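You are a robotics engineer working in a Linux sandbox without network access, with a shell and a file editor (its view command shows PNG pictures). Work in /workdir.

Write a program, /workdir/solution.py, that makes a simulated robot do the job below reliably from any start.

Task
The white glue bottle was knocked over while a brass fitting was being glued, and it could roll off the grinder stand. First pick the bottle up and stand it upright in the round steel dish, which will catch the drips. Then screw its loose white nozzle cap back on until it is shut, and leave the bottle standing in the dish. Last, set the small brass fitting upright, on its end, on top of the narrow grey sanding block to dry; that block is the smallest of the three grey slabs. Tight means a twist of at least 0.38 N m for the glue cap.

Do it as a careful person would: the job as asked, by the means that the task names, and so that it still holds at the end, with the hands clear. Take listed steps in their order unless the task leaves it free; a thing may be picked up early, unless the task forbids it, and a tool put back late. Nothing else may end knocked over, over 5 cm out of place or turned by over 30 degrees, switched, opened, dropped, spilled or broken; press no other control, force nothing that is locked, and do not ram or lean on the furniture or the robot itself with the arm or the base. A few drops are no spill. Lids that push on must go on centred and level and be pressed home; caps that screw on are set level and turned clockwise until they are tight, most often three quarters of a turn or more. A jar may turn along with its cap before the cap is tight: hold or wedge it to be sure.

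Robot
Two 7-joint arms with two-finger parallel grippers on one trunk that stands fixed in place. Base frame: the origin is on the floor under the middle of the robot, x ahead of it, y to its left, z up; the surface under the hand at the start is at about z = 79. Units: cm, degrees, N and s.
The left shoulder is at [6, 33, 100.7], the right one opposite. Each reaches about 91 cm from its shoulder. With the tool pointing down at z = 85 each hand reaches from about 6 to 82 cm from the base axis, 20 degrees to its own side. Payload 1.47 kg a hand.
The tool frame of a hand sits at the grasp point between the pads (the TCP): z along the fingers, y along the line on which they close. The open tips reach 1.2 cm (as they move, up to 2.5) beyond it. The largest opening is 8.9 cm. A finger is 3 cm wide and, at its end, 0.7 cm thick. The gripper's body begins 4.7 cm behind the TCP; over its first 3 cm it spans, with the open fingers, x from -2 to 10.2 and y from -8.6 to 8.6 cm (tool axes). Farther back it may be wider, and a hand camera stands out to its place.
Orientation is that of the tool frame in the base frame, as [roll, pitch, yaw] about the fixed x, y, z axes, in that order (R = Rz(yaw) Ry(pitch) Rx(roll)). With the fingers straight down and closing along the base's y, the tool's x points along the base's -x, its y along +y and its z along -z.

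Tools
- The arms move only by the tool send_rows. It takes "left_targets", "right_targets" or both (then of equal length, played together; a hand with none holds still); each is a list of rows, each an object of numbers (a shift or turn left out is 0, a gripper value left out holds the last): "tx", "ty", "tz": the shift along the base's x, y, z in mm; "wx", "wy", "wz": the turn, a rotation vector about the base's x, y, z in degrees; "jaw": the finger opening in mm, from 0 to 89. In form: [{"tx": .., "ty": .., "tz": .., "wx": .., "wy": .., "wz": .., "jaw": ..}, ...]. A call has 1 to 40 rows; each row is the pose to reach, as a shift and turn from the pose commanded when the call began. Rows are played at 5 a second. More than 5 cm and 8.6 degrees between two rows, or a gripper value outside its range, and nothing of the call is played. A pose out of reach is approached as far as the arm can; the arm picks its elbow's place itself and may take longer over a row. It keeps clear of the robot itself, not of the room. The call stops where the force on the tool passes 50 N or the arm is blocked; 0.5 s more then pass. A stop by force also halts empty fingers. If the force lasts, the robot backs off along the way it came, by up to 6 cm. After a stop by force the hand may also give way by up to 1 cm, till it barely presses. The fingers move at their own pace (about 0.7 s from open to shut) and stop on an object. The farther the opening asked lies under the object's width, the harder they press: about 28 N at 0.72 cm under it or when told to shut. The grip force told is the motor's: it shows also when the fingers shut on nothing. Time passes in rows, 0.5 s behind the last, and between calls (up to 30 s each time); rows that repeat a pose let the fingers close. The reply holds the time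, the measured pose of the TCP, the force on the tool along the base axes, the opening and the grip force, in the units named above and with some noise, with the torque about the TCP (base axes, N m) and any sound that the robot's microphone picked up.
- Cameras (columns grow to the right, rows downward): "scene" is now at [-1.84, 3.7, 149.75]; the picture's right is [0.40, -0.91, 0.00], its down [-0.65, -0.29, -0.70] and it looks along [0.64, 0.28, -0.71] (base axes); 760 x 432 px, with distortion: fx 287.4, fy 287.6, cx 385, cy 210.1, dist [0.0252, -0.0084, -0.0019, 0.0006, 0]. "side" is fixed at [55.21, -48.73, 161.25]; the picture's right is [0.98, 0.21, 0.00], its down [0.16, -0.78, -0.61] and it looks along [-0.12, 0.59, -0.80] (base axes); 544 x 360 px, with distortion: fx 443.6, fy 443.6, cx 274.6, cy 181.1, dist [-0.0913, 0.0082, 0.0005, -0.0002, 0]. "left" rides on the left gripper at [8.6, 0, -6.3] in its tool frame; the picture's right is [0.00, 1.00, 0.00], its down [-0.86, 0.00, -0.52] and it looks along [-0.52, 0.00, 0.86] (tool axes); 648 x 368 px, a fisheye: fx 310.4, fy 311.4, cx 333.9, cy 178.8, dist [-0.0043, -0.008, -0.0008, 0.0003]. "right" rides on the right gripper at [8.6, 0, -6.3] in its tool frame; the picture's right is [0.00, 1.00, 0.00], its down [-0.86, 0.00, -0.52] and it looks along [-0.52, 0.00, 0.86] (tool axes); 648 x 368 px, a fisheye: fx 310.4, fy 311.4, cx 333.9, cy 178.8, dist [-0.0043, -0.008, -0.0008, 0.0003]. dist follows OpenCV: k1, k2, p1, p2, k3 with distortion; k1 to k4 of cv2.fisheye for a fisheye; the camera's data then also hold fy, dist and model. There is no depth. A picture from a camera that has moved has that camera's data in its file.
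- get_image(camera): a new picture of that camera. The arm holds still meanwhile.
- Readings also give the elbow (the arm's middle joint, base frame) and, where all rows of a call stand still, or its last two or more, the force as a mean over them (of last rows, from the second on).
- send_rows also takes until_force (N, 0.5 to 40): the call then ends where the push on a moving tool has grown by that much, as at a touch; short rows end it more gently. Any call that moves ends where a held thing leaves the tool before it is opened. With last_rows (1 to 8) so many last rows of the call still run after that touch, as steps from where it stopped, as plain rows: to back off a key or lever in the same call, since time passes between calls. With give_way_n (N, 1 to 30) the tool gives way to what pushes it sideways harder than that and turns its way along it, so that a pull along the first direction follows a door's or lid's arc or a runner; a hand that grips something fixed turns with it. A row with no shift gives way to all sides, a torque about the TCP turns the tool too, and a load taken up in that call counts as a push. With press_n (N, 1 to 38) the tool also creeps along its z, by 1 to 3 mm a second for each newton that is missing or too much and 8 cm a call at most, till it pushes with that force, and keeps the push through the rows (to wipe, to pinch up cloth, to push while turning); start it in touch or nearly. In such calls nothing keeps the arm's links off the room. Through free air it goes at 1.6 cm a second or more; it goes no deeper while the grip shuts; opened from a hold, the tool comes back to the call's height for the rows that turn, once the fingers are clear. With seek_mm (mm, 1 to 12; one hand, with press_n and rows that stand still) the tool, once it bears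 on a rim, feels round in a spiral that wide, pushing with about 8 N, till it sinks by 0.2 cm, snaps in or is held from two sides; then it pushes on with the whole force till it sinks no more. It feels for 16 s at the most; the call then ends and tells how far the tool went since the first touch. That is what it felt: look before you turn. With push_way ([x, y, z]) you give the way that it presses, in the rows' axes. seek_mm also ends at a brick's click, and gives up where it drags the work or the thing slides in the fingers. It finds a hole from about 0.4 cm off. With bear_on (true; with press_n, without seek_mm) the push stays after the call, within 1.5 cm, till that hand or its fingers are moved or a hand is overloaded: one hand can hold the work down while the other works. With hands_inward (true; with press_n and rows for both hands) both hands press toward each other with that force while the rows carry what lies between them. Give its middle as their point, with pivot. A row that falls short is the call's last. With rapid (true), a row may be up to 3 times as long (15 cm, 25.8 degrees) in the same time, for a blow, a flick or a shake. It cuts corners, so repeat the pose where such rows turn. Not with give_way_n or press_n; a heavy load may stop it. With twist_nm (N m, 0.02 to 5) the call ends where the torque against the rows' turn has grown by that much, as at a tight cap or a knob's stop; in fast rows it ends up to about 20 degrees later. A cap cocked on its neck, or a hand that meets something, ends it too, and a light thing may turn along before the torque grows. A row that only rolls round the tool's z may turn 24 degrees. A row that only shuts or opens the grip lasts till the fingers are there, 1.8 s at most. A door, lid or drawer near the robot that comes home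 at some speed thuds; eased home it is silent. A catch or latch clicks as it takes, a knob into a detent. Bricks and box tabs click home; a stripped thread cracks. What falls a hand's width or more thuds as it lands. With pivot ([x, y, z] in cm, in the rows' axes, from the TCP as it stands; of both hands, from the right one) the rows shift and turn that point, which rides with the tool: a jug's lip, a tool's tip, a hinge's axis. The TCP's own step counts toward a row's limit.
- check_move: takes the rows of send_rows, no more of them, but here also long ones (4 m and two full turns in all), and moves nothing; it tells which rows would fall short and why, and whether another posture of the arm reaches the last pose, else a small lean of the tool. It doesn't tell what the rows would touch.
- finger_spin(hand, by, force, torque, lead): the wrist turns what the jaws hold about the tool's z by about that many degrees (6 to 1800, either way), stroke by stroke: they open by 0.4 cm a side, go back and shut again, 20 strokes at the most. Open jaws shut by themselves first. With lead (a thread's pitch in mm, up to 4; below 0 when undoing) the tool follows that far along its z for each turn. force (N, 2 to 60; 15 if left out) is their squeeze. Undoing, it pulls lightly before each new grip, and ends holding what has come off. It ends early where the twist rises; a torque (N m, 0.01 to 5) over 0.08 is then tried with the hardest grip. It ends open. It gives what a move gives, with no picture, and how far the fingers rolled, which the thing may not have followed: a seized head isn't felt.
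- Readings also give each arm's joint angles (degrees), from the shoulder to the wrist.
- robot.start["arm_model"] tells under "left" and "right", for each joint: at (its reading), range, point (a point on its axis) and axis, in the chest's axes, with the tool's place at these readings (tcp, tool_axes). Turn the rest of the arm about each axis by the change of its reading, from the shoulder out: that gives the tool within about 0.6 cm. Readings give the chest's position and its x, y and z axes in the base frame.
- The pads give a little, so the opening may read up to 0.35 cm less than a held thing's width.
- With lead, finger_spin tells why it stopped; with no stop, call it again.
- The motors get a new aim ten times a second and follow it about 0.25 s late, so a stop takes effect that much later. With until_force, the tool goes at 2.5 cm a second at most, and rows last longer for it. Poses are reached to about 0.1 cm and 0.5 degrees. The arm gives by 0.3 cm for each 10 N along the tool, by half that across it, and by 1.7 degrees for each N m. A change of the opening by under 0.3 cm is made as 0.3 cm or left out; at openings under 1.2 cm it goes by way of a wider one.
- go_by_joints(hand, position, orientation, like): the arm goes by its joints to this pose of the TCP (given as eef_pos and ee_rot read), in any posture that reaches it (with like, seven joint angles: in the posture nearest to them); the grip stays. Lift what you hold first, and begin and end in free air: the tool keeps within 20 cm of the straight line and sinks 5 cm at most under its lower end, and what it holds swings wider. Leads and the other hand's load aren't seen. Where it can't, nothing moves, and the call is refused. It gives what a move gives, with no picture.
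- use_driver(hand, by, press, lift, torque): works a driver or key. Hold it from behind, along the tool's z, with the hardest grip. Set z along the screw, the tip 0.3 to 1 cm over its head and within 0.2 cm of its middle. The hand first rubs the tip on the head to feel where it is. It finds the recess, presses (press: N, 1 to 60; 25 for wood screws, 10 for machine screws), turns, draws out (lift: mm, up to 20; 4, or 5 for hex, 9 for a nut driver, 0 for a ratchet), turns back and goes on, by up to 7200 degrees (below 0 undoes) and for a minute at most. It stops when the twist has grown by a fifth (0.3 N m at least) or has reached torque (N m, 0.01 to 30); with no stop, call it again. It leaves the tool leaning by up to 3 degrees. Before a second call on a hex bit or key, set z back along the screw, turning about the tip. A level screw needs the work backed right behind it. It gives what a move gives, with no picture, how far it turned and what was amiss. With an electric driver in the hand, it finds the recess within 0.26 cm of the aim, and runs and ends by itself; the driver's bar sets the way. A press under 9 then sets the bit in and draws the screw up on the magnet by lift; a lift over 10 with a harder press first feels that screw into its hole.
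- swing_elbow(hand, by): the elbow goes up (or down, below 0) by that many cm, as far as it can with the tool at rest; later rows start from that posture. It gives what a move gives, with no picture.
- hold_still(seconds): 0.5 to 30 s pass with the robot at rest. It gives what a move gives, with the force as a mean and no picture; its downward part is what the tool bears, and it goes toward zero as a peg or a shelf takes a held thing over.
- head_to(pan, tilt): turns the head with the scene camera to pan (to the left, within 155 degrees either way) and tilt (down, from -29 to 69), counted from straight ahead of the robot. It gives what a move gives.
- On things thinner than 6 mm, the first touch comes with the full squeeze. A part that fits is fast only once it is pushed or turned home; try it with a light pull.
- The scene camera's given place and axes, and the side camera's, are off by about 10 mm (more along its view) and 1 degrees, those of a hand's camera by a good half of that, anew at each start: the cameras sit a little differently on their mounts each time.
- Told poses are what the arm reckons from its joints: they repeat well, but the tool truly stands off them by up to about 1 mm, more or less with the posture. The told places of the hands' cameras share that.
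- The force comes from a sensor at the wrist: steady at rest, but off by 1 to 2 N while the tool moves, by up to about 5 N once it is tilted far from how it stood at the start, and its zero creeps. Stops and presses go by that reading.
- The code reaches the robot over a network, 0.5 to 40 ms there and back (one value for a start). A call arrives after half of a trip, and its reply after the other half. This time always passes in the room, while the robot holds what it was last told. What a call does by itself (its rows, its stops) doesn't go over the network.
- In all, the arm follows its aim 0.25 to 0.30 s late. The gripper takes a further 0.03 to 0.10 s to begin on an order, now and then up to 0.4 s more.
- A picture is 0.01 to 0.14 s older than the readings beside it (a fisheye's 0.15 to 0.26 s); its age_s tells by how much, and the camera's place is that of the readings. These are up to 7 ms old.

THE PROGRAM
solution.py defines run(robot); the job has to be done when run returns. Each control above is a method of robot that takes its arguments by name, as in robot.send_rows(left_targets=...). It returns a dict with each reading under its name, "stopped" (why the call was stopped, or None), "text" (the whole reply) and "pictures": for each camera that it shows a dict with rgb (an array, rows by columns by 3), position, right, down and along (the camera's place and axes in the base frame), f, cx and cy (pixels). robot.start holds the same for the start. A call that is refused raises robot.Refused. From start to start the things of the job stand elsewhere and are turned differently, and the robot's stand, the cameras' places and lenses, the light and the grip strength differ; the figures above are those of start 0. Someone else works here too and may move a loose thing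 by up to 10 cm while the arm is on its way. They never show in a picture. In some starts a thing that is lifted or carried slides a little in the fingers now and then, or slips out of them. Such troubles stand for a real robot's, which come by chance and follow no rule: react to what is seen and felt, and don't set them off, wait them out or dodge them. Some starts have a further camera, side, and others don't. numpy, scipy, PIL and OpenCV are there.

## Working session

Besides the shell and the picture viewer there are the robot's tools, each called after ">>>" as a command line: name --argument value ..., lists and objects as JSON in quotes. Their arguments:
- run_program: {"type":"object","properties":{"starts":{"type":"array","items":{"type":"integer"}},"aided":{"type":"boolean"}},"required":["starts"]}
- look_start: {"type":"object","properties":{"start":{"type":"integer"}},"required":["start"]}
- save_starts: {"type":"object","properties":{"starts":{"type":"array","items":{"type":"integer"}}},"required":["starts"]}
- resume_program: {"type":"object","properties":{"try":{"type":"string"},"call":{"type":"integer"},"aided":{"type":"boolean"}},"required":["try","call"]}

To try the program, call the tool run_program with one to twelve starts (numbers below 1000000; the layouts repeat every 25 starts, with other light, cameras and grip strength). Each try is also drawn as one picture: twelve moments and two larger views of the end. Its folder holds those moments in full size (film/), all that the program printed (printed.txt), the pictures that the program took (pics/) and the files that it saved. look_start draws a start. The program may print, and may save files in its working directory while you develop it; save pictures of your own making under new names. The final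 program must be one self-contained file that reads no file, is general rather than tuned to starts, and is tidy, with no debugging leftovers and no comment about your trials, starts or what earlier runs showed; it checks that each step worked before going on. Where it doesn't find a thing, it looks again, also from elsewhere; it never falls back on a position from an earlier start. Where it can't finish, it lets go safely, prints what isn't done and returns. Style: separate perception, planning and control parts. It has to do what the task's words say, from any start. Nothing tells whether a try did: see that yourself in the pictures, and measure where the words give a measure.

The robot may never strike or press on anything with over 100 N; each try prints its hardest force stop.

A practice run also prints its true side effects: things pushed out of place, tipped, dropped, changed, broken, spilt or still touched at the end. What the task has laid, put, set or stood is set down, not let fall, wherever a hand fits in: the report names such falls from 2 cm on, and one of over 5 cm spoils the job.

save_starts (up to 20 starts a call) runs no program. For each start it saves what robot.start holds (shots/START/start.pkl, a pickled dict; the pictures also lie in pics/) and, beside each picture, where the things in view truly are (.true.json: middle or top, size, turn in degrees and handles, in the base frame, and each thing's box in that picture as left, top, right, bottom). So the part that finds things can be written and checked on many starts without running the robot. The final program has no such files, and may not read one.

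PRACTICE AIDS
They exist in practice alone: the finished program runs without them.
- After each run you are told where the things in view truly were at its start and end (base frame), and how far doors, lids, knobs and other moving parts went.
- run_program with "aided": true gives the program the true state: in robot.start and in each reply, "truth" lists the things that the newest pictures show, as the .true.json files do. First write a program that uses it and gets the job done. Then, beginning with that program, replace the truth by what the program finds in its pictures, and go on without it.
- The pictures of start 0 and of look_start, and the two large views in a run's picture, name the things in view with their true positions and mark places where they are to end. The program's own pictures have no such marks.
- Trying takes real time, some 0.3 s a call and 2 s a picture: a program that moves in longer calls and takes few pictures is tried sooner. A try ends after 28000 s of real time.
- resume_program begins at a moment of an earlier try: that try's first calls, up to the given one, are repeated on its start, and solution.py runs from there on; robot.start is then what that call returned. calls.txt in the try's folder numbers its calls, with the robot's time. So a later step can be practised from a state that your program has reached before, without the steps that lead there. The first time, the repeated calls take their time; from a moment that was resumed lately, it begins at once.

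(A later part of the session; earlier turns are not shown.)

```bash
cd /workdir && cat src/2b_find.py src/2c_scene.py src/4_control.py
```

```text
@dataclass
class Sighting:
    """A fitted pose, and how well the pictures bear it out (about 0.3 by chance, 1 at best)."""
    pose: Pose
    merit: float


def scan_edges(shape, pose, views, frame, reach, hidden):
    """Edge strength across the projected outline, every half pixel up to `reach` pixels to each side;
    by how many pixels each outline point moves for a shift or turn about the axes of `frame`;
    and the number of outline points, seen or not."""
    offsets = np.arange(-reach - 0.5, reach + 0.75, 0.5)[:, None]
    strengths, gains, total = [np.zeros((0, len(offsets) - 2))], [np.zeros((0, 6))], 0
    for view in views:
        eye = pose.inverse()(view.pose.p)
        points, directions = shape.outline(eye, max(0.04 * shape.radius, length(eye - shape.middle) / 70))
        points, directions = pose(points), directions @ pose.R.T
        seen = view.sees(points) & ~hidden(view, points)
        if not seen.any():
            continue
        total += len(points)
        points, directions = points[seen], directions[seen]
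        pixels = view.project(points)
        slopes = np.stack([100 * (view.project(points + 0.01 * axis) - pixels) for axis in (X, Y, Z)], -1)
        along = unit(np.einsum("nij,nj->ni", slopes, directions))
        across = along[:, ::-1] * [1, -1]
        lines = sum(sample(view.smooth, (pixels + step * along)[:, None] + offsets * across[:, None])
                    for step in (-1.5, 0, 1.5)) / 3
        strengths.append(length(lines[:, 2:] - lines[:, :-2]) / (lines.mean((1, 2))[:, None] + 30))
        pull = np.einsum("ni,nij->nj", across, slopes)
        gains.append(np.c_[pull @ frame, np.radians(np.cross(points - pose(shape.middle), pull)) @ frame])
    return np.vstack(strengths), np.vstack(gains), total


def fit_outline(shape, guess, views, doubt, hidden, frame=np.eye(3)):
    """Fit the shape's outline to the edges in the views.
    `doubt` says how far the guess may be off: three shifts and three turns, in the axes of `frame`."""
    doubt = np.array(doubt, float)

    def moved(change):
        shift, turn = frame @ (change * doubt)[:3], frame @ (change * doubt)[3:]
        return guess.turned(turn, guess(shape.middle)).shifted(shift)

    change, trials = np.zeros(6), np.random.default_rng(0).normal(size=(700, 6))
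    trials[0] = 0
    for spread, blur, reach in ((1.0, 4.0, 40), (0.35, 2.0, 16), (0.12, 1.0, 8)):
        strength, gain, _ = scan_edges(shape, moved(change), views, frame, reach, hidden)
        if len(gain) < 12:
            return Sighting(guess, 0.0)
        evidence = ndimage.gaussian_filter1d(strength / (strength + 0.08), 2 * blur, axis=1)
        index = np.rint(2 * (reach + (spread * trials * doubt) @ gain.T)).astype(int).clip(0, 4 * reach)
        change = change + spread * trials[evidence[np.arange(len(gain)), index].sum(1).argmax()]

    for window in (2.5, 1.5, 1.0, 1.0):
        strength, gain, total = scan_edges(shape, moved(change), views, frame, 6, hidden)
        if len(gain) < 12:
            return Sighting(guess, 0.0)
        left, level, right = strength[:, :-2], strength[:, 1:-1], strength[:, 2:]
        offsets = np.arange(-5.5, 5.75, 0.5) + 0.25 * (right - left) / (2 * level - left - right).clip(1e-6)
        weights = ((level >= left) & (level > right)) * level / (level + 0.08) / (1 + (offsets / window) ** 2) ** 2
        best = (np.arange(len(gain)), weights.argmax(1))
        weight, miss, gain = weights[best], offsets[best].clip(-6, 6), gain * doubt
        change = change + np.linalg.solve(gain.T * weight @ gain + np.eye(6), gain.T @ (weight * miss) - change)
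    hits = (np.abs(miss) < 1.2) & (level[best] > 0.03) & (level[best] >= 0.7 * strength[:, 7:-7].max(1))
    return Sighting(moved(change), hits.sum() / max(len(hits), 0.3 * total))


def bore_shows(pose, views):
    """Whether the fitting's dark bore is seen where its upper end should be."""
    ring = np.array([heading(yaw) for yaw in range(0, 360, 30)])
    points = pose(FITTING.shape.height * Z + np.array([0.25 * ring, 0.85 * ring]))
    tones = [np.median(sample(view.smooth, view.project(points))[..., 0], 1)
             for view in views if view.sees(points[0, 0])]
    return bool(tones) and np.median([bore / (rim + 1) for bore, rim in tones]) < 0.6


def fit_silhouette(guess, views, hidden):
    """Shift and turn the lying fitting until it covers the brass in the views.
    Its edges alone, with their threads and glints, don't tell which way it points."""
    centre, sights, brass = FITTING.centre(guess), [], []
    square = Grid((-3, -3), (3, 3), 0.15).points(0).reshape(-1, 3)
    for view in views:
        patch = centre + square @ rotation(swing(Z, unit(centre - view.pose.p))).T
        patch = patch[view.sees(patch) & ~hidden(view, patch)]
        if len(patch):
            cue = sample(colour_cue(FITTING, view), view.project(patch)[None])[0]
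            brass.append(np.interp(cue - np.median(cue), (0.4 * FITTING.contrast, 1.1 * FITTING.contrast), (0, 1)))
            sights.append(patch + np.linspace(-1.8, 1.8, 10)[:, None, None] * unit(patch - view.pose.p))
    if not sights:
        return guess
    sights, brass = np.hstack(sights), np.hstack(brass)

    def moved(change):
        return guess.turned(((45 * change[2] + 90) % 180 - 90) * Z, centre).shifted(np.r_[change[:2], 0])

    def misfit(change):
        gaps = FITTING.shape.distance(moved(change).inverse()(sights)).min(0)
        return np.interp(gaps, (-0.15, 0.15), (1, 0)) - brass

    def slopes(change):
        return np.transpose([5 * (misfit(change + step) - misfit(change - step)) for step in 0.1 * np.eye(3)])

    fits = [least_squares(misfit, [0, 0, turn], slopes, method="lm", max_nfev=8) for turn in range(4)]
    return moved(min(fits, key=lambda fit: fit.cost).x)


def fit_resting(thing, guess, views, hidden, doubt=0.5):
    """Fit a thing that lies or stands on a level support, in the views nearest to it."""
    centre = thing.centre(guess)
    views = sorted((view for view in views if view.sees(guess(thing.shape.surface)).any()),
                   key=lambda view: length(view.pose.p - centre))[:20 if thing is BLOCK else 6]
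    if thing is FITTING and guess.tilt > 45:
        guess, doubt = fit_silhouette(guess, views[:3], hidden), 0.05
    height_doubt = 0.6 if thing is BLOCK else 0.06
    yaw_doubt = 50 / thing.shape.radius if guess.tilt > 45 or thing is BLOCK else 0
    return fit_outline(thing.shape, guess, views, doubt * np.array([1, 1, height_doubt, 0, 0, yaw_doubt]), hidden)


def refits(thing, pose, views, hidden):
    """Sightings of a thing at its last pose, and near it."""
    return [fit_resting(thing, pose, views, hidden, doubt) for doubt in (0.12, 0.5)]


def with_its_top(fitting, released):
    """The fitting's ends look alike. If it lies, its top is taken to be the end that points as it did
    when it was `released` from the fingers or, if it has toppled since, away from there."""
    centre = FITTING.centre(fitting)
    expected = released.axis + released.axis[2] * unit((centre - FITTING.centre(released)) * (X + Y))
    return fitting.turned(180 * Z, centre) if fitting.axis @ expected < 0 else fitting


def colour_cue(thing, view):
    """How much more each pixel looks like the thing than most of the picture does."""
    tones = np.log(view.smooth + 8)
    if thing.colour:
        cue = tones @ np.array(thing.colour, np.float32)
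    else:
        cue = cv2.morphologyEx(tones[..., 2], cv2.MORPH_GRADIENT, np.ones((3, 3))).clip(0, 0.8)
    return cue - np.median(cue[view.clear > 0])


def brass_share(pose, view):
    """How much of the fitting's body, at this pose, falls on brass in the picture."""
    points = pose(0.3 * FITTING.shape.middle + 0.7 * FITTING.shape.surface)
    return np.mean(sample(colour_cue(FITTING, view), view.project(points)[None]) > FITTING.contrast)


def fit_held(thing, tool, pose, views, hidden):
    """Sightings of a thing that was at `pose` in the fingers and may since have turned or slid, most likely down."""
    turn, down = min(14, 60 / thing.shape.height), -tool.R[2] * (X + Z)
    slides = [x * X + z * Z for x, z in itertools.product((0, -0.7, 0.7), repeat=2)]
    slides += [drop * down for drop in (1.4, 2.0, 2.6) if thing is not CAP]   # a cap would have fallen out by then
    for slide, tip in itertools.product(slides, (0, -turn, turn)):
        guess = tool @ pose.turned(tip * Y, 1.5 * Z).shifted(slide)
        sighting = fit_outline(thing.shape, guess, views, (0.3, 0.08, 0.3, 1, turn / 3, 1), hidden, tool.R)
        if thing is FITTING:
            sighting.merit *= np.interp(brass_share(sighting.pose, views[0]), (0.5, 0.8), (0, 1.2))
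        fitted = tool.inverse() @ sighting.pose
        shift = tool.R @ (thing.centre(fitted) - thing.centre(pose))
        change = length(shift) + angle_between(fitted.axis, pose.axis) / turn
        yield Sighting(fitted, sighting.merit - 0.04 * change - 0.1 * length([*shift[:2], max(shift[2], 0)]))


def top_view(thing, views, grid, z):
    """How strongly each cell at height `z` looks like the thing, in nearly all views that see it."""
    points = grid.points(z)
    layers = [np.where(view.sees(points), sample(colour_cue(thing, view), view.project(points)), np.inf)
              for view in views]
    count = np.isfinite(layers).sum(0)
    lowest = np.take_along_axis(np.sort(layers, 0), (count // 4)[None], 0)[0]
    return np.where(count > 0, lowest, 0).astype(np.float32)


def contrast_map(picture, step, section):
    """How far the cells under `section` stand out from those round it, on its weaker sides."""
    gap = ndimage.distance_transform_edt(~ndimage.binary_fill_holes(section)) * step
    rows, columns = np.indices(section.shape) - len(section) // 2
    sector = np.floor(np.arctan2(rows, columns) / (2 * np.pi) * 6) % 6
    contrasts = []
    for k in range(6):
        inside, around = (mask & (sector == k) for mask in (section, (gap > 0.5) & (gap < 1.5)))
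        contrasts.append(cv2.filter2D(picture, -1, inside / max(inside.sum(), 1) - around / around.sum()))
    return np.sort(contrasts, 0)[:4].mean(0)


def propose(thing, rest, picture, grid, allowed):
    """The cells and yaws at which a top view looks most like the thing at this rest, with their contrasts."""
    tilt, level = rest
    half = grid.step * np.ceil((max(thing.shape.radius, thing.shape.height / 2) * 1.15 + 1.5) / grid.step)
    patch = Grid((-half, -half), (half, half), grid.step).points(level)
    yaws = np.arange(0, 360, 10 if half > 6 else 30) if tilt or thing is BLOCK else [0]
    sections = [thing.shape.distance(thing.resting(tilt, yaw, np.zeros(3)).inverse()(patch)) < 0.05 for yaw in yaws]
    contrast = np.array([contrast_map(picture, grid.step, section) for section in sections])
    best = np.where(allowed, contrast.max(0), 0)
    peaks = np.argwhere((best == ndimage.maximum_filter(best, int(half / grid.step))) & (best > 0.5 * thing.contrast))
    peaks = sorted(map(tuple, peaks), key=lambda cell: -best[cell])[:4]
    return [(cell, yaws[contrast[(..., *cell)].argmax()], best[cell]) for cell in peaks]


def search_round(thing, views, grid, support, allowed, hidden, relief=None):
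    """Sightings of a round thing, in any of its rests, on a support at the given height.
    A relief that still holds the thing helps to make it stand out."""
    for tilt, level in thing.rests:
        picture = top_view(thing, views, grid, support + level)
        if relief is not None:
            picture += np.float32(thing.contrast) * (relief[BENCH.cells(grid.xy)] > support + level)
        for cell, yaw, contrast in propose(thing, (tilt, level), picture, grid, allowed):
            for turn in (0, 180) if tilt and thing is not FITTING else (0,):
                guess = thing.resting(tilt, yaw + turn, np.r_[grid.xy[cell], support])
                sighting = fit_resting(thing, guess, views, hidden)
                if thing is FITTING and not tilt:
                    sighting.merit *= 1.3 if bore_shows(sighting.pose, views) else 0.5
                yield Sighting(sighting.pose, sighting.merit * min(1, contrast / thing.contrast))


def search_block(views, relief, hidden):
    """Sightings of the block, as a grey plateau of its size in the relief."""
    height = ndimage.median_filter(np.nan_to_num(relief, nan=TABLE_Z), 3)
    raised = (height > TABLE_Z + BLOCK.shape.height - 1) & (height < TABLE_Z + 3 * BLOCK.shape.height)
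    picture = top_view(BLOCK, views, BENCH, height) - np.float32(0.3) * ~raised
    underside = ndimage.median_filter(height, 9) - BLOCK.shape.height - 0.4
    for cell, yaw, _ in propose(BLOCK, BLOCK.rests[0], picture, BENCH, raised):
        yield fit_resting(BLOCK, BLOCK.resting(0, yaw, np.r_[BENCH.xy[cell], underside[cell]]), views, hidden)


def best_of(sightings, least=0.5):
    """The pose of the best sighting, or None if even that is doubtful."""
    best = max(sightings, key=lambda sighting: sighting.merit, default=None)
    return best.pose if best and best.merit >= least else None


class Scene:
    """What is known of the bench: the poses of the things, and the relief of everything else."""

    FIELD_HEIGHT = 50

    def __init__(self, released):
        self.poses, self.released = {}, released
        self.table = np.zeros(BENCH.shape, bool)   # cells that are well within the table top
        self.set_relief(np.where(BENCH.xy[..., 0] < 56, TABLE_Z + 22, TABLE_Z + 34))   # until the bench is seen

    def set_relief(self, relief):
        self.relief = np.where(relief > TABLE_Z + 1.3, relief - 0.3, 0)
        solid = self.relief[..., None] >= TABLE_Z + np.arange(0, self.FIELD_HEIGHT, BENCH.step)
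        self.field = np.full(solid.shape, self.FIELD_HEIGHT, np.float32)
        if solid.any():
            self.field[:] = ndimage.distance_transform_edt(~solid) * BENCH.step

    def distance_to_things(self, points, ignore=()):
        distance = np.full(points.shape[:-1], float(self.FIELD_HEIGHT))
        for thing, pose in self.poses.items():
            if thing not in ignore:
                distance = np.minimum(distance, thing.shape.distance(pose.inverse()(points)))
        return distance

    def distance(self, points, ignore=()):
        """How far points lie from everything on the table but the things in `ignore` (below 0: inside)."""
        cells = (points - [*BENCH.low, TABLE_Z]) / BENCH.step
        distance = ndimage.map_coordinates(self.field, np.moveaxis(cells, -1, 0), order=1, mode="nearest")
        distance = np.minimum(distance, points[..., 2] - self.relief[BENCH.cells(points)])
        return np.minimum(distance, self.distance_to_things(points, ignore))

    def distance_to_supports(self, points):
        """How far points lie from the table and the block."""
        others = [thing for thing in self.poses if thing is not BLOCK]
        return np.minimum(points[..., 2] - TABLE_Z, self.distance_to_things(points, others))

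    def hides(self, thing, points, eye, other_arm, distance=None):
        """Which points of the thing something else, or the other arm, hides from the eye."""
        sight = points + np.geomspace(0.03, 0.95, 36)[:, None, None] * (eye - points)
        return np.minimum((distance or self.distance)(sight, (thing,)), sphere_distance(sight, other_arm)).min(0) < 0

    def hider(self, thing, distance=None):
        return lambda view, points: self.hides(thing, points, view.pose.p, view.other_arm, distance)

    def dish_floor(self):
        return self.poses[DISH](DISH_FLOOR * Z)

    def block_top(self):
        return self.poses[BLOCK](BLOCK.shape.height * Z)

    def neck(self):
        """The pose of a cap that sits on the bottle's neck."""
        return self.poses[BOTTLE] @ Pose(BOTTLE.shape.height * Z)

    def supports(self, thing, grid):
        """The heights at which the thing may rest, each with the cells where it may."""
        free = self.relief[BENCH.cells(grid.xy)] < TABLE_Z + thing.shape.height + 4
        if thing in (CAP, FITTING) and BOTTLE in self.poses:
            free &= BOTTLE.shape.distance(self.poses[BOTTLE].inverse()(grid.points(TABLE_Z + 3.6))) > 0
        in_dish = thing is not DISH and DISH in self.poses and length(grid.xy - self.dish_floor()[:2]) < 5.0
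        yield TABLE_Z, free & np.logical_not(in_dish)
        if np.any(in_dish):
            yield self.dish_floor()[2], free & in_dish
        elif thing is BOTTLE:
            yield TABLE_Z + DISH_FLOOR, free & (self.relief[BENCH.cells(grid.xy)] > TABLE_Z + 14)
        if thing is FITTING and BLOCK in self.poses:
            top = self.block_top()[2]
            yield top, BLOCK.shape.distance(self.poses[BLOCK].inverse()(grid.points(top))) < 0.1

    def sightings(self, thing, views, grid, hidden, relief=None):
        for support, allowed in self.supports(thing, grid):
            if allowed.any():
                yield from search_round(thing, views, grid, support, allowed, hidden, relief)
        if thing is CAP and BOTTLE in self.poses and self.poses[BOTTLE].tilt < 10:
            yield fit_outline(CAP.shape, self.neck(), views, (0.3, 0.3, 0.3, 0, 0, 0), hidden)
        if thing is DISH and BOTTLE in self.poses and self.poses[BOTTLE].tilt < 10:
            yield fit_resting(DISH, Pose([*self.poses[BOTTLE].p[:2], TABLE_Z]), views, hidden)

    def note(self, thing, pose):
        self.poses[thing] = with_its_top(pose, self.released.get(thing, pose)) if thing is FITTING else pose

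    def survey(self, views):
        """Find all things anew, and take the rest of the relief as fixed."""
        relief, earlier, self.poses = measure_relief(views), self.poses, {}
        level = ndimage.binary_opening(np.abs(relief - TABLE_Z) < 0.7)
        self.table = ndimage.binary_erosion(ndimage.binary_closing(level, iterations=10), iterations=7)
        for thing in (BLOCK, BOTTLE, DISH, CAP, FITTING):
            self.relief, hidden = tidied(relief), self.hider(thing, self.distance_to_things)
            found = (search_block(views, relief, hidden) if thing is BLOCK else
                     self.sightings(thing, views, WORK_AREA, hidden, self.relief if thing is BOTTLE else None))
            found = [*found, *(refits(thing, earlier[thing], views, hidden) if thing in earlier else ())]
            pose = best_of(found, least=0.35 if thing is FITTING else 0.5)   # little else has the colour of brass
            if pose:
                self.note(thing, pose)
                relief = without(relief, pose(thing.shape.surface))
        self.set_relief(tidied(relief))

    def is_still_there(self, thing, view):
        pose = best_of(refits(thing, self.poses[thing], [view], self.hider(thing)), least=0.4)
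        return pose is not None and thing.is_near(pose, self.poses[thing])

    def find_again(self, thing, view):
        """Update the thing's pose from a new view, also if it was moved. Tells whether it was seen."""
        last, hidden = self.poses[thing], self.hider(thing)
        pose = best_of(refits(thing, last, [view], hidden), least=0.55)
        if pose is None and thing is not BLOCK:
            around = Grid(thing.centre(last)[:2] - 20, thing.centre(last)[:2] + 20, 0.25)
            pose = best_of(self.sightings(thing, [view], around, hidden))
        if pose:
            self.note(thing, pose)
        return pose is not None

    def bottle_stands_in_dish(self):
        if BOTTLE not in self.poses or DISH not in self.poses:
            return False
        return self.poses[BOTTLE].tilt < 5 and length(self.poses[BOTTLE].p - self.dish_floor()) < 1.7

    def cap_is_on_neck(self):
        return CAP in self.poses and BOTTLE in self.poses and length(self.poses[CAP].p - self.neck().p) < 1.0

    def fitting_stands_on_block(self):
        if FITTING not in self.poses or BLOCK not in self.poses:
            return False
        on_top = self.poses[BLOCK].inverse()(self.poses[FITTING].p) - BLOCK.shape.height * Z
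        return self.poses[FITTING].tilt < 10 and (np.abs(on_top) < [8.0, 2.7, 1.2]).all()


# ======================================================================================
# Control: the robot's calls and readings
# ======================================================================================

class Rig:
    """The robot with its latest readings, and what its hands hold."""

    ROWS_PER_CALL = 26
    SQUEEZE = 1.15

    def __init__(self, robot):
        self.robot, self.readings = robot, dict(robot.start)
        self.grips = dict.fromkeys(SIDE)
        self.released = {}   # the pose in which each thing last left the fingers

    def call(self, control, **arguments):
        """Use a control; gives the reason why it stopped early, or None."""
        try:
            reply = getattr(self.robot, control)(**arguments)
        except self.robot.Refused as refusal:
            raise Setback(f"the robot refused {control}: {refusal}") from refusal
        self.readings.update(reply)
        return reply.get("stopped")

    def tool(self, hand):
        axes = Rotation.from_euler("xyz", self.readings[f"{hand}_ee_rot"], degrees=True).as_matrix()
        return Pose(self.readings[f"{hand}_eef_pos"], axes)

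    def opening(self, hand):
        return self.readings[f"{hand}_width"]

    def stance(self, hand):
        joints = np.array(self.readings[f"{hand}_joint angles"])
        return Stance(hand, self.tool(hand), self.opening(hand), self.grips[hand], joints)

    def picture(self, hand):
        self.call("hold_still", seconds=0.5)
        self.check_grips()
        self.call("get_image", camera=hand)
        return self.readings["pictures"][hand]

    def lift_force(self, hand):
        """The upward force on the tool at rest."""
        self.call("hold_still", seconds=0.6)
        return self.readings.get(f"{hand}_mean force", self.readings[f"{hand}_ft_force"])[2]

    def twist(self, hand):
        """The torque on the tool about the vertical."""
        return self.readings[f"{hand}_moment"][2]

    def end_grip(self, hand):
        grip, self.grips[hand] = self.grips[hand], None
        if grip:
            self.released[grip.thing] = self.tool(hand) @ grip.pose

    def check_grips(self):
        for hand, grip in self.grips.items():
            if grip and not 0.3 - self.SQUEEZE < self.opening(hand) - grip.thing.width < 1.4:
                self.end_grip(hand)
                raise Setback(f"the {grip.thing.name} is not in the {hand} hand")

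    def rows(self, hand, tools):
        start = self.tool(hand)
        steps = [np.r_[10 * (tool.p - start.p), rotation_vector(tool.R @ start.R.T)] for tool in tools]
        return {f"{hand}_targets": [dict(zip(("tx", "ty", "tz", "wx", "wy", "wz"), step.tolist())) for step in steps]}

    def follow(self, hand, tools, **options):
        """Send the hand through the tool poses; gives the reason why it stopped early, or None."""
        for first in range(0, len(tools), self.ROWS_PER_CALL):
            if first and not self.is_at(hand, tools[first - 1]):
                return "it fell short"
            stopped = self.call("send_rows", **self.rows(hand, tools[first:first + self.ROWS_PER_CALL]), **options)
            self.check_grips()
            if stopped:
                return stopped
        return None

    def is_at(self, hand, goal):
        tool = self.tool(hand)
        return length(tool.p - goal.p) < 1.0 and turn_between(tool, goal) < 2.0

    def move(self, hand, tools, **options):
        """Like `follow`, for a move that has to get to its end."""
        stopped = self.follow(hand, tools, **options)
        if stopped or not self.is_at(hand, tools[-1]):
            raise Setback(f"the {hand} hand did not get through its move: {stopped or 'it fell short'}")

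    def slide_to(self, hand, goal, step=2.5, **options):
        self.move(hand, straight(self.tool(hand), goal, step), **options)

    def lower_to_touch(self, hand, depth, force):
        """Go down slowly; tells whether something was met within `depth`."""
        tool = self.tool(hand)
        return bool(self.follow(hand, straight(tool, tool.shifted(-depth * Z), step=0.12), until_force=force))

    def turn(self, hand, about, angle, step, **options):
        """Turn clockwise about the vertical through a point; gives the reason for an early stop, or None."""
        tool, count = self.tool(hand), int(np.ceil(abs(angle) / step))
        return self.follow(hand, [tool.turned(-angle * (k + 1) / count * Z, about) for k in range(count)], **options)

    def take_posture(self, stance):
        """Go to a stance nearby by the joints; tells whether the robot agreed to."""
        angles = Rotation.from_matrix(stance.tool.R).as_euler("xyz", degrees=True)
        try:
            stopped = self.call("go_by_joints", hand=stance.hand, position=stance.tool.p.tolist(),
                                orientation=angles.tolist(), like=stance.joints.tolist())
        except Setback:
            return False
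        self.check_grips()
        if stopped:
            raise Setback(f"the {stance.hand} hand did not get through its move: {stopped}")
        return True

    def set_opening(self, hand, opening):
        self.end_grip(hand)
        if abs(self.opening(hand) - opening) > 0.2:
            self.call("send_rows", **{f"{hand}_targets": [{"jaw": 10 * opening}]})

    def grip(self, hand, thing, pose):
        self.set_opening(hand, thing.width - self.SQUEEZE)
        self.grips[hand] = Grip.on(thing, pose, self.tool(hand))
        self.check_grips()
```

```bash
cd /workdir && cat src/3_planning.py
```

```text
# ======================================================================================
# Planning: where to grip, where to look from, and by which way to get there
# ======================================================================================

HOVER = 9.0            # the hand looks at a thing from this far before it goes in
CAP_GRIP_HEIGHT = 1.0  # on its skirt
LOOK_GAP = 5.0         # the cap is this far over the neck when both are looked at
MARGINS = (3.0, 2.3, 1.6)   # kept to everything on an arm's way: the first that leaves a way
LOW_WAYS = ((2.0, 1.0), (1.6, 4.0))   # margin and climb: a small part is carried low, so that it can't fall far
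STROKE = 75            # one turn of the wrist on the cap
REST_JOINTS = np.array([0.0, -58, -5, 134, -5, 105, -125])
WORK_JOINTS = np.array([25.0, -15, 3, 108, 0, 88, 0])
LEVERS = np.array([0.8, 0.8, 0.6, 0.6, 0.3, 0.4, 0.2])   # about how far the arm sweeps for a degree of each joint
CAMERA = np.array([8.6, 0.0, -6.3])
GAZE = unit(np.array([-0.62, 0.0, 0.78]))   # a line of sight that passes clear of the fingers


def survey_poses(hand, shift):
    """Two rows of neighbouring views for the relief, then two turned ones for the calibration."""
    views = ((35, 26, 112, 20, -5), (36, 18, 112, 10, -5), (37, 10, 112, 0, -5), (37, 2, 111, 0, -5),
             (44, -1, 115, 0, 28), (44, 6, 116, 0, 28), (44, 13, 116, 5, 28), (44, 20, 116, 10, 28),
             (40, 10, 110, 80, -5), (40, 6, 110, 170, -30))
    side = SIDE[hand]
    return [Pose([x, y * side, z], tool_axes(yaw * side, lean)).shifted(shift) for x, y, z, yaw, lean in views]


def opening_for(thing, play=2.4):
    return min(FULL_OPENING, thing.width + play)


def drawn_back(tool, distance=HOVER):
    """The tool out of a grip: straight up if it points down more or less, else back along its fingers."""
    return tool.shifted(distance * (Z if tool.tilt > 130 else -tool.axis))


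def way_out(tool):
    return [drawn_back(tool, distance) for distance in np.linspace(0, HOVER, 4)]


def moved_along(tool, thing, before, after):
    """The tool pose shifted and turned as the thing was from one pose to the other."""
    centre = thing.centre(before)
    return tool.turned(swing(before.axis, after.axis), centre).shifted(thing.centre(after) - centre)


def set_at(pose, spot, axis=Z):
    """The pose with its foot on the spot and its axis this way, turned as little as that takes."""
    return Pose(spot, rotation(swing(pose.axis, axis)) @ pose.R)


def places_on(thing, spots, tilts=(0,)):
    """Poses of the thing on the spots, turned any way, each with a cost: its spot's, and more if it is tilted."""
    return [(thing.resting(tilt, yaw, spot), cost + tilt / 10)
            for (spot, cost), tilt, yaw in itertools.product(spots, tilts, range(0, 360, 12))]


def dish_places(scene):
    middle = scene.dish_floor()
    return places_on(BOTTLE, [(middle, 0.0)] + [(middle + 0.6 * heading(yaw), 1.5) for yaw in range(0, 360, 90)])


def block_places(scene):
    along = scene.poses[BLOCK].R[:, 0]
    return places_on(FITTING, [(scene.block_top() + shift * along, 0.3 * abs(shift)) for shift in (0, -3, 3)])


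def table_spots(scene, thing):
    """A few roomy spots on the table, not far from the thing, each with a cost."""
    spots = BENCH.points(TABLE_Z)[::10, ::10][scene.table[::10, ::10]]
    costs = 20 / scene.distance(spots + 2 * Z, (thing,)).clip(0.1) + length(spots - scene.poses[thing].p) / 15
    return [(spots[index], costs[index]) for index in np.argsort(costs)[:4]]


@dataclass(frozen=True)
class Grip:
    """A thing in the hand, with its pose in the tool frame."""
    thing: Thing
    pose: Pose

    @staticmethod
    def on(thing, pose, tool):
        """The grip that comes of shutting the fingers on the thing: they draw it to their middle."""
        held = tool.inverse() @ pose
        centre, end_to_end = thing.centre(held), abs(held.axis[1]) > 0.7
        held = held.turned(swing(held.axis, held.axis * (Y if end_to_end else X + Z)), centre)
        return Grip(thing, held.shifted(-centre[1] * Y))

    def tool_for(self, thing_pose):
        return thing_pose @ self.pose.inverse()


@dataclass(frozen=True)
class Stance:
    """An arm at one moment, real or planned."""
    hand: str
    tool: Pose
    opening: float
    grip: Grip = None
    joints: np.ndarray = None

    def load(self):
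        return (self.grip.thing,) if self.grip else ()

    def hand_spheres(self):
        """The gripper and what it holds, in the tool frame."""
        spheres = gripper_spheres(round(self.opening, 1))
        if self.grip:
            surface = self.grip.pose(self.grip.thing.shape.surface)
            spheres = np.vstack([spheres, np.c_[surface, np.zeros(len(surface))]])
        return spheres


def straight(start, end, step=2.5, turn=6.5):
    """Tool poses in small steps from one pose to another, without the first."""
    shift, rotvec = end.p - start.p, rotation_vector(end.R @ start.R.T)
    count = int(max(length(shift) / step, length(rotvec) / turn)) + 1
    return [Pose(start.p + part * shift, rotation(part * rotvec) @ start.R) for part in np.arange(1, count + 1) / count]


def between(a, b, sweep):
    """Joint angles in steps of at most `sweep` from a to b, without the first."""
    return np.linspace(a, b, int(length((b - a) * LEVERS) / sweep) + 2)[1:]


def join(ends, targets, is_clear):
    """A clear line of postures between the ends, or None: a tree grows from each end,
    by turns toward one of the targets and toward the other tree."""
    def grow(tree, target, most):
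        branch = tree[length((np.array([each[-1] for each in tree]) - target) * LEVERS).argmin()]
        steps = list(itertools.takewhile(is_clear, between(branch[-1], target, 2.0)[:most]))
        tree += [branch + steps[:count] for count in range(len(steps), 0, -3)]
        return branch + steps

    trees = [[[end]] for end in ends]
    for turn, target in enumerate(targets):
        own = grow(trees[turn % 2], target, 6)
        other = grow(trees[1 - turn % 2], own[-1], 60)
        if np.allclose(own[-1], other[-1]):
            return (own + other[-2::-1])[::-1 if turn % 2 else 1]
    return None


def shortened(line, passable):
    """The corners that are left of a line of postures when it takes every short cut."""
    corners, at = [line[0]], 0
    while at < len(line) - 1:
        at = next((to for to in range(len(line) - 1, at + 1, -2) if passable(line[at], line[to])), at + 1)
        corners.append(line[at])
    return corners


def grasp_pose(thing, pose, height, yaw, lean):
    """The tool pose that pinches the thing `height` up its axis, as deep in the fingers as its support allows.
    Leaning fingers take a small thing over their lower corner, where they reach deepest."""
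    axes, pinch = tool_axes(yaw, lean), pose(height * Z)
    sine, cosine = np.abs(heading(lean)[1::-1])
    aside = 0 if thing is BOTTLE else min(0.5, 0.85 * sine)
    room = pinch[2] - thing.lowest(pose) - (0.4 if thing is CAP and not lean else 0.15)
    overlap = (room - (1.5 - aside) * sine) / cosine
    return Pose(pinch - np.sign(lean) * aside * axes[:, 0], axes).backed(max(0.7, finger_reach(thing.width) - overlap))


def grasp_choices(thing, pose):
    """Tool poses and openings that grip the thing, each with a cost for its awkwardness.
    The leans are those that the tool will have once the thing is upright."""
    lies, opening = pose.tilt > 45, opening_for(thing)
    if thing is BOTTLE:
        heights, leans = (9.5, 10.3, 11.1, 8.7), (62, 55, 69, 75, -62)
    elif lies:
        heights, leans = (1.6,), (58, 50, 42, 63, 74, 85, 105, -42, -50, -80, -105)
    else:
        heights, leans = (CAP_GRIP_HEIGHT if thing is CAP else 1.6,), (0, 15, -15, 25, -25, 35, -35)
    for height, lean in itertools.product(heights, leans):
        cost = 0.3 * abs(height - heights[0]) + min(abs(lean - leans[0]), 60) / 30
        if not lies:
            for yaw in range(0, 360, 15):
                yield grasp_pose(thing, pose, height, yaw, lean), opening, cost
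        elif pose.tilt - abs(lean) < 60:
            yaw = bearing(np.sign(lean) * pose.axis)
            yield grasp_pose(thing, pose, height, yaw, lean - np.sign(lean) * pose.tilt), opening, cost


def rough_grasp_choices(thing, pose):
    """Grips that are good enough to bring a small thing out of a corner:
    from any side, with little play, and if need be with the fingertips only."""
    lies, surface = pose.tilt > 45, pose(thing.shape.surface)
    backings = (0, 0.3, 0.6) if thing is FITTING and not lies else (0, 0.3)
    for turn, lean, backing in itertools.product(range(0, 360, 10), range(-60, 61, 12), backings):
        tool = grasp_pose(thing, pose, 1.6, bearing(pose.axis) + turn, lean).backed(backing).shifted(1.15 * backing * Z)
        span = 2 * np.abs((surface - tool.p) @ tool.R[:, 1]).max()
        askew = abs(heading(2 * turn)[1]) * lies
        yield tool, span + 1.0, 3 * askew + abs(lean) / 30 + 4 * backing


def ranked(choices):
    """The feasible ones of these (cost, choice) pairs as choices alone, the cheapest first."""
    return [choice for cost, choice in sorted(choices, key=lambda pair: pair[0]) if cost < np.inf]


def worry(clearance):
    """The cost of coming this near to something."""
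    return 8 * np.exp(-clearance / 0.8) if clearance > 0.1 else np.inf


def strain(joints):
    """The cost of a posture: for being unlike the usual one, and for being near its limits."""
    limits = max(0, abs(joints[6]) - 160) / 15 + max(0, 55 - joints[3]) / 15 + max(0, 15 - abs(joints[5])) / 15
    return length((joints - WORK_JOINTS)[:6]) / 150 + limits


class Planner:
    def __init__(self, arms, scene):
        self.arms, self.scene = arms, scene
        self.dice = np.random.default_rng(0)

    def spheres(self, stance):
        """The whole arm in the base frame."""
        links = self.arms[stance.hand].link_spheres(stance.joints)
        return np.vstack([placed(stance.hand_spheres(), stance.tool), links])

    def clearance(self, spheres, ignore=(), other_arm=None, grace=0.0):
        """The smallest gap between each set of spheres and anything else. The other arm is given more room;
        the table and the block, which are known well, count as farther by `grace`."""
        centres, radii = spheres[..., :3], spheres[..., 3]
        to_support = self.scene.distance_to_supports(centres) - radii
        to_the_rest = self.scene.distance(centres, (*ignore, BLOCK)) - radii
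        gaps = np.minimum(to_the_rest, to_support + grace * (to_support > -0.5))
        if other_arm is not None:
            gaps = np.minimum(gaps, (sphere_distance(centres, other_arm) - radii) / 2)
        return gaps.min(-1)

    def hand_clearance(self, stance, tools, ignore=(), other_arm=None):
        """The clearance of the gripper and its load at each of the tool poses."""
        spheres = np.array([placed(stance.hand_spheres(), tool) for tool in tools])
        return self.clearance(spheres, ignore + stance.load(), other_arm, grace=2.5)

    def trace(self, stance, tools, other_arm=None):
        """Follow tool poses as the arm would. Gives the stance at the end, or None if
        one is out of reach, and the clearance of the links at each."""
        arm, joints, clearances = self.arms[stance.hand], stance.joints, np.full(len(tools), -np.inf)
        for index, tool in enumerate(tools):
            joints = arm.solve(tool, joints)
            if joints is None:
                return None, clearances
            clearances[index] = self.clearance(arm.link_spheres(joints), stance.load(), other_arm)
        return replace(stance, tool=tools[-1], joints=joints), clearances

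    def onward(self, stance, tool):
        """The stance after a straight move to a tool pose nearby, or None."""
        return self.trace(stance, straight(stance.tool, tool))[0]

    def at_joints(self, stance, joints):
        return replace(stance, tool=self.arms[stance.hand].forward(joints)[0], joints=joints)

    def in_the_open(self, stance, other_arm, margin):
        """If the arm is in a tight spot, the clearest stance a short straight move away; else the stance itself."""
        def clearance(each):
            return self.clearance(self.spheres(each), stance.load(), other_arm)

        best, least = stance, clearance(stance) - 0.2
        for direction in (Z, -stance.tool.axis, -X):
            there = stance
            for _ in range(6):
                there = self.onward(there, there.tool.shifted(2 * direction)) if clearance(best) < margin else None
                if not there or clearance(there) < least:
                    break
                if clearance(there) > clearance(best) + 0.3:
                    best = there
        return best

    def way(self, stance, goal, other_arm, margin, climb=np.inf):
        """Joint angles that lead to `goal` with a margin to everything, less of it near the ends; or None.
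        The tool rises by no more than `climb` over the higher end."""
        def clearance(joints):
            there = self.at_joints(stance, joints)
            drips = stance.load() == (BOTTLE,) and (there.tool @ stance.grip.pose).tilt > 100
            if drips or there.tool.p[2] > ceiling:
                return -np.inf
            return self.clearance(self.spheres(there), stance.load(), other_arm)

        def is_clear(joints):
            return clearance(joints) >= min(margin, *(at_ends - 0.3 + 0.06 * length((ends - joints) * LEVERS)))

        def passable(a, b):
            return all(map(is_clear, self.dice.permutation(between(a, b, 2.0))))

        ends = np.array([stance.joints, goal])
        ceiling = max(self.at_joints(stance, joints).tool.p[2] for joints in ends) + climb
        at_ends = np.array([clearance(joints) for joints in ends])
        if passable(*ends):
            return ends
        on_line = ends[0] + self.dice.uniform(-0.2, 1.2, (1000, 1)).clip(0, 1) * (ends[1] - ends[0])
        aside = self.dice.normal(size=(1000, 7)) * np.linspace(4, 22, 1000)[:, None] / LEVERS
        line = join(ends, (on_line + aside).clip(*self.arms[stance.hand].limits), is_clear)
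        if line is None:
            return None
        corners = shortened(line, passable)[::-1]
        line = [corners[0], *(joints for a, b in zip(corners, corners[1:]) for joints in between(a, b, 2.0))]
        return shortened(line, passable)[::-1]

    def posture(self, hand, goal):
        """The joints with which the arm would arrive at the goal from its usual posture, or None."""
        arm = self.arms[hand]
        joints = arm.rolled(WORK_JOINTS, goal)
        for tool in straight(arm.forward(joints)[0], goal, step=12, turn=20):
            joints = arm.solve(tool, joints, any_roll=True)
            if joints is None:
                return None
        return joints if abs(joints[6]) < arm.limits[1, 6] else None

    def assess(self, stance, tools, ignore=(), other_arm=None):
        """The cost of passing through these tool poses and the stance at the first, or else (inf, None)."""
        cost = worry(self.hand_clearance(stance, tools, ignore, other_arm).min())
        joints = None if cost == np.inf else self.posture(stance.hand, tools[0])
        if joints is None:
            return np.inf, None
        stance = replace(stance, tool=tools[0], joints=joints)
        last, link_clearance = self.trace(stance, tools, other_arm)
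        if last is None:
            return np.inf, None
        return cost + strain(joints) + strain(last.joints) + worry(link_clearance.min()), stance

    def grasps(self, hand, thing, ignore=(), choices=grasp_choices):
        """The ways for this hand to grip the thing where it is, as (cost, stance at the grip)."""
        found = []
        for tool, opening, awkwardness in choices(thing, self.scene.poses[thing]):
            cost, stance = self.assess(Stance(hand, tool, opening), way_out(tool), (thing, *ignore))
            if stance:
                found.append((cost + awkwardness, stance))
        return sorted(found, key=lambda item: item[0])

    def cap_grasps(self, turning):
        """Stances in which to grip the cap along its axis, the best first, if the hand is to go on to `turning`."""
        return ranked((cost + length(stance.joints - turning.joints) / 150, stance)
                      for cost, stance in self.grasps(turning.hand, CAP)
                      if angle_between(-stance.tool.axis, self.scene.poses[CAP].axis) < 3)

    def placings(self, hand, grip, places, support):
        """The ways to set the held thing in one of the places and to draw back, as (cost, stance at the place)."""
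        found = []
        for place, awkwardness in places:
            tool = grip.tool_for(place)
            holding = Stance(hand, tool, grip.thing.width, grip)
            above = [tool.shifted(rise * Z) for rise in (0.5, 2.5, 5)]
            cost, stance = self.assess(holding, above, (support,))
            if stance:
                empty = Stance(hand, tool, opening_for(grip.thing, 1.2))
                cost += worry(self.hand_clearance(empty, way_out(tool), (grip.thing,)).min())
                found.append((cost + awkwardness, replace(stance, tool=tool)))
        return sorted((item for item in found if item[0] < np.inf), key=lambda item: item[0])

    def carries(self, thing, places, support=None, choices=grasp_choices):
        """Stances in which to grip the thing so that it can then be set in one of the places, the best first."""
        found = []
        for hand in SIDE:
            known = {}
            for cost, stance in self.grasps(hand, thing, choices=choices):
                grip = Grip.on(thing, self.scene.poses[thing], stance.tool)
                kind = tuple(np.round(np.r_[grip.pose.p, grip.pose.axis], 1))
                if kind not in known:
                    known[kind] = self.placings(hand, grip, places, support)[:8] if len(known) < 40 else []
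                if known[kind]:
                    later = min(more + length(stance.joints - end.joints) / 150 for more, end in known[kind])
                    found.append((cost + later, stance))
        return ranked(found)

    def handy_places(self, thing):
        """Places in which the thing, as it lies, can be gripped at the slant that it takes to stand it up."""
        places = []
        for (spot, cost), yaw in itertools.product(table_spots(self.scene, thing), range(0, 360, 30)):
            pose = thing.resting(self.scene.poses[thing].tilt, yaw, spot)
            slanted = way_out(grasp_pose(thing, pose, 1.6, yaw, -50))
            stances = [Stance(hand, slanted[0], opening_for(thing)) for hand in SIDE]
            cost += min(self.assess(stance, slanted, (thing,))[0] for stance in stances)
            places.append((pose, cost))
        return [place for place in places if place[1] < np.inf]

    def screwings(self):
        """Pairs of stances, the best first: one hand on the cap at the start of a stroke, the other on the bottle."""
        neck, found = self.scene.neck(), []
        for turner in SIDE:
            holds = [item for item in self.grasps(OTHER[turner], BOTTLE, (CAP,)) if item[1].tool.R[2, 0] < 0][:30]
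            for yaw in range(0, 360, 15):
                first = grasp_pose(CAP, neck, CAP_GRIP_HEIGHT, yaw, 0)
                sweep = [first.shifted(6 * Z)] + [first.turned(-k / 4 * STROKE * Z, first.p) for k in range(5)]
                cost, turning = self.assess(Stance(turner, first, opening_for(CAP, 1.0)), sweep, (BOTTLE, CAP))
                if turning:
                    gripper = turning.hand_spheres()
                    swept = np.vstack([self.spheres(turning), *(placed(gripper, tool) for tool in sweep)])
                    sight = capsule(neck(Z), sweep[0](CAMERA), 1.2)
                    for hold_cost, holding in holds:
                        holder = self.spheres(holding)
                        gaps = [(sphere_distance(each[:, :3], holder) - each[:, 3]).min() for each in (swept, sight)]
                        crowding = worry(gaps[0]) + worry(gaps[1] + 1)
                        found.append((cost + hold_cost + crowding, (replace(turning, tool=first), holding)))
        return ranked(found)

    def screwing(self):
        """The best of those pairs in which the holding hand can get past the other while that waits over the neck."""
        pairs = self.screwings()
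        for turning, holding in pairs[:48:3]:
            waiting = self.onward(turning, turning.tool.shifted(LOOK_GAP * Z))
            before = self.onward(holding, drawn_back(holding.tool))
            parked = self.at_joints(holding, REST_JOINTS)
            if waiting and before and self.way(parked, before.joints, self.spheres(waiting), MARGINS[0]) is not None:
                return turning, holding
        if not pairs:
            raise NoWay("there is no room for both hands at the bottle")
        return pairs[0]

    def lookouts(self, stance, things, other_arm, used=()):
        """Stances in which this hand's camera has a free view of the things, unlike the `used` ones; best first."""
        poses, found = self.scene.poses, []
        aim = np.mean([thing.centre(poses[thing]) for thing in things], 0)
        for yaw, lean, distance in itertools.product(range(0, 360, 30), (-20, 0, 20), (25, 32, 39)):
            axes = tool_axes(yaw, lean)
            tool = Pose(aim - axes @ (CAMERA + distance * GAZE), axes)
            cost, there = self.assess(stance, [tool], (), other_arm)
            if there:
                cost += worry(self.clearance(self.spheres(there), (), other_arm) / 3)
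                for thing in things:
                    surface = poses[thing](thing.shape.surface)
                    cost += 6 * self.scene.hides(thing, surface, tool(CAMERA), other_arm).mean()
                cost += sum(max(0, 5 - length(tool(CAMERA) - old.tool(CAMERA)) / 4) for old in used)
                found.append((cost + length(there.joints - stance.joints) / 300 + distance / 30, there))
        return ranked(found)
```

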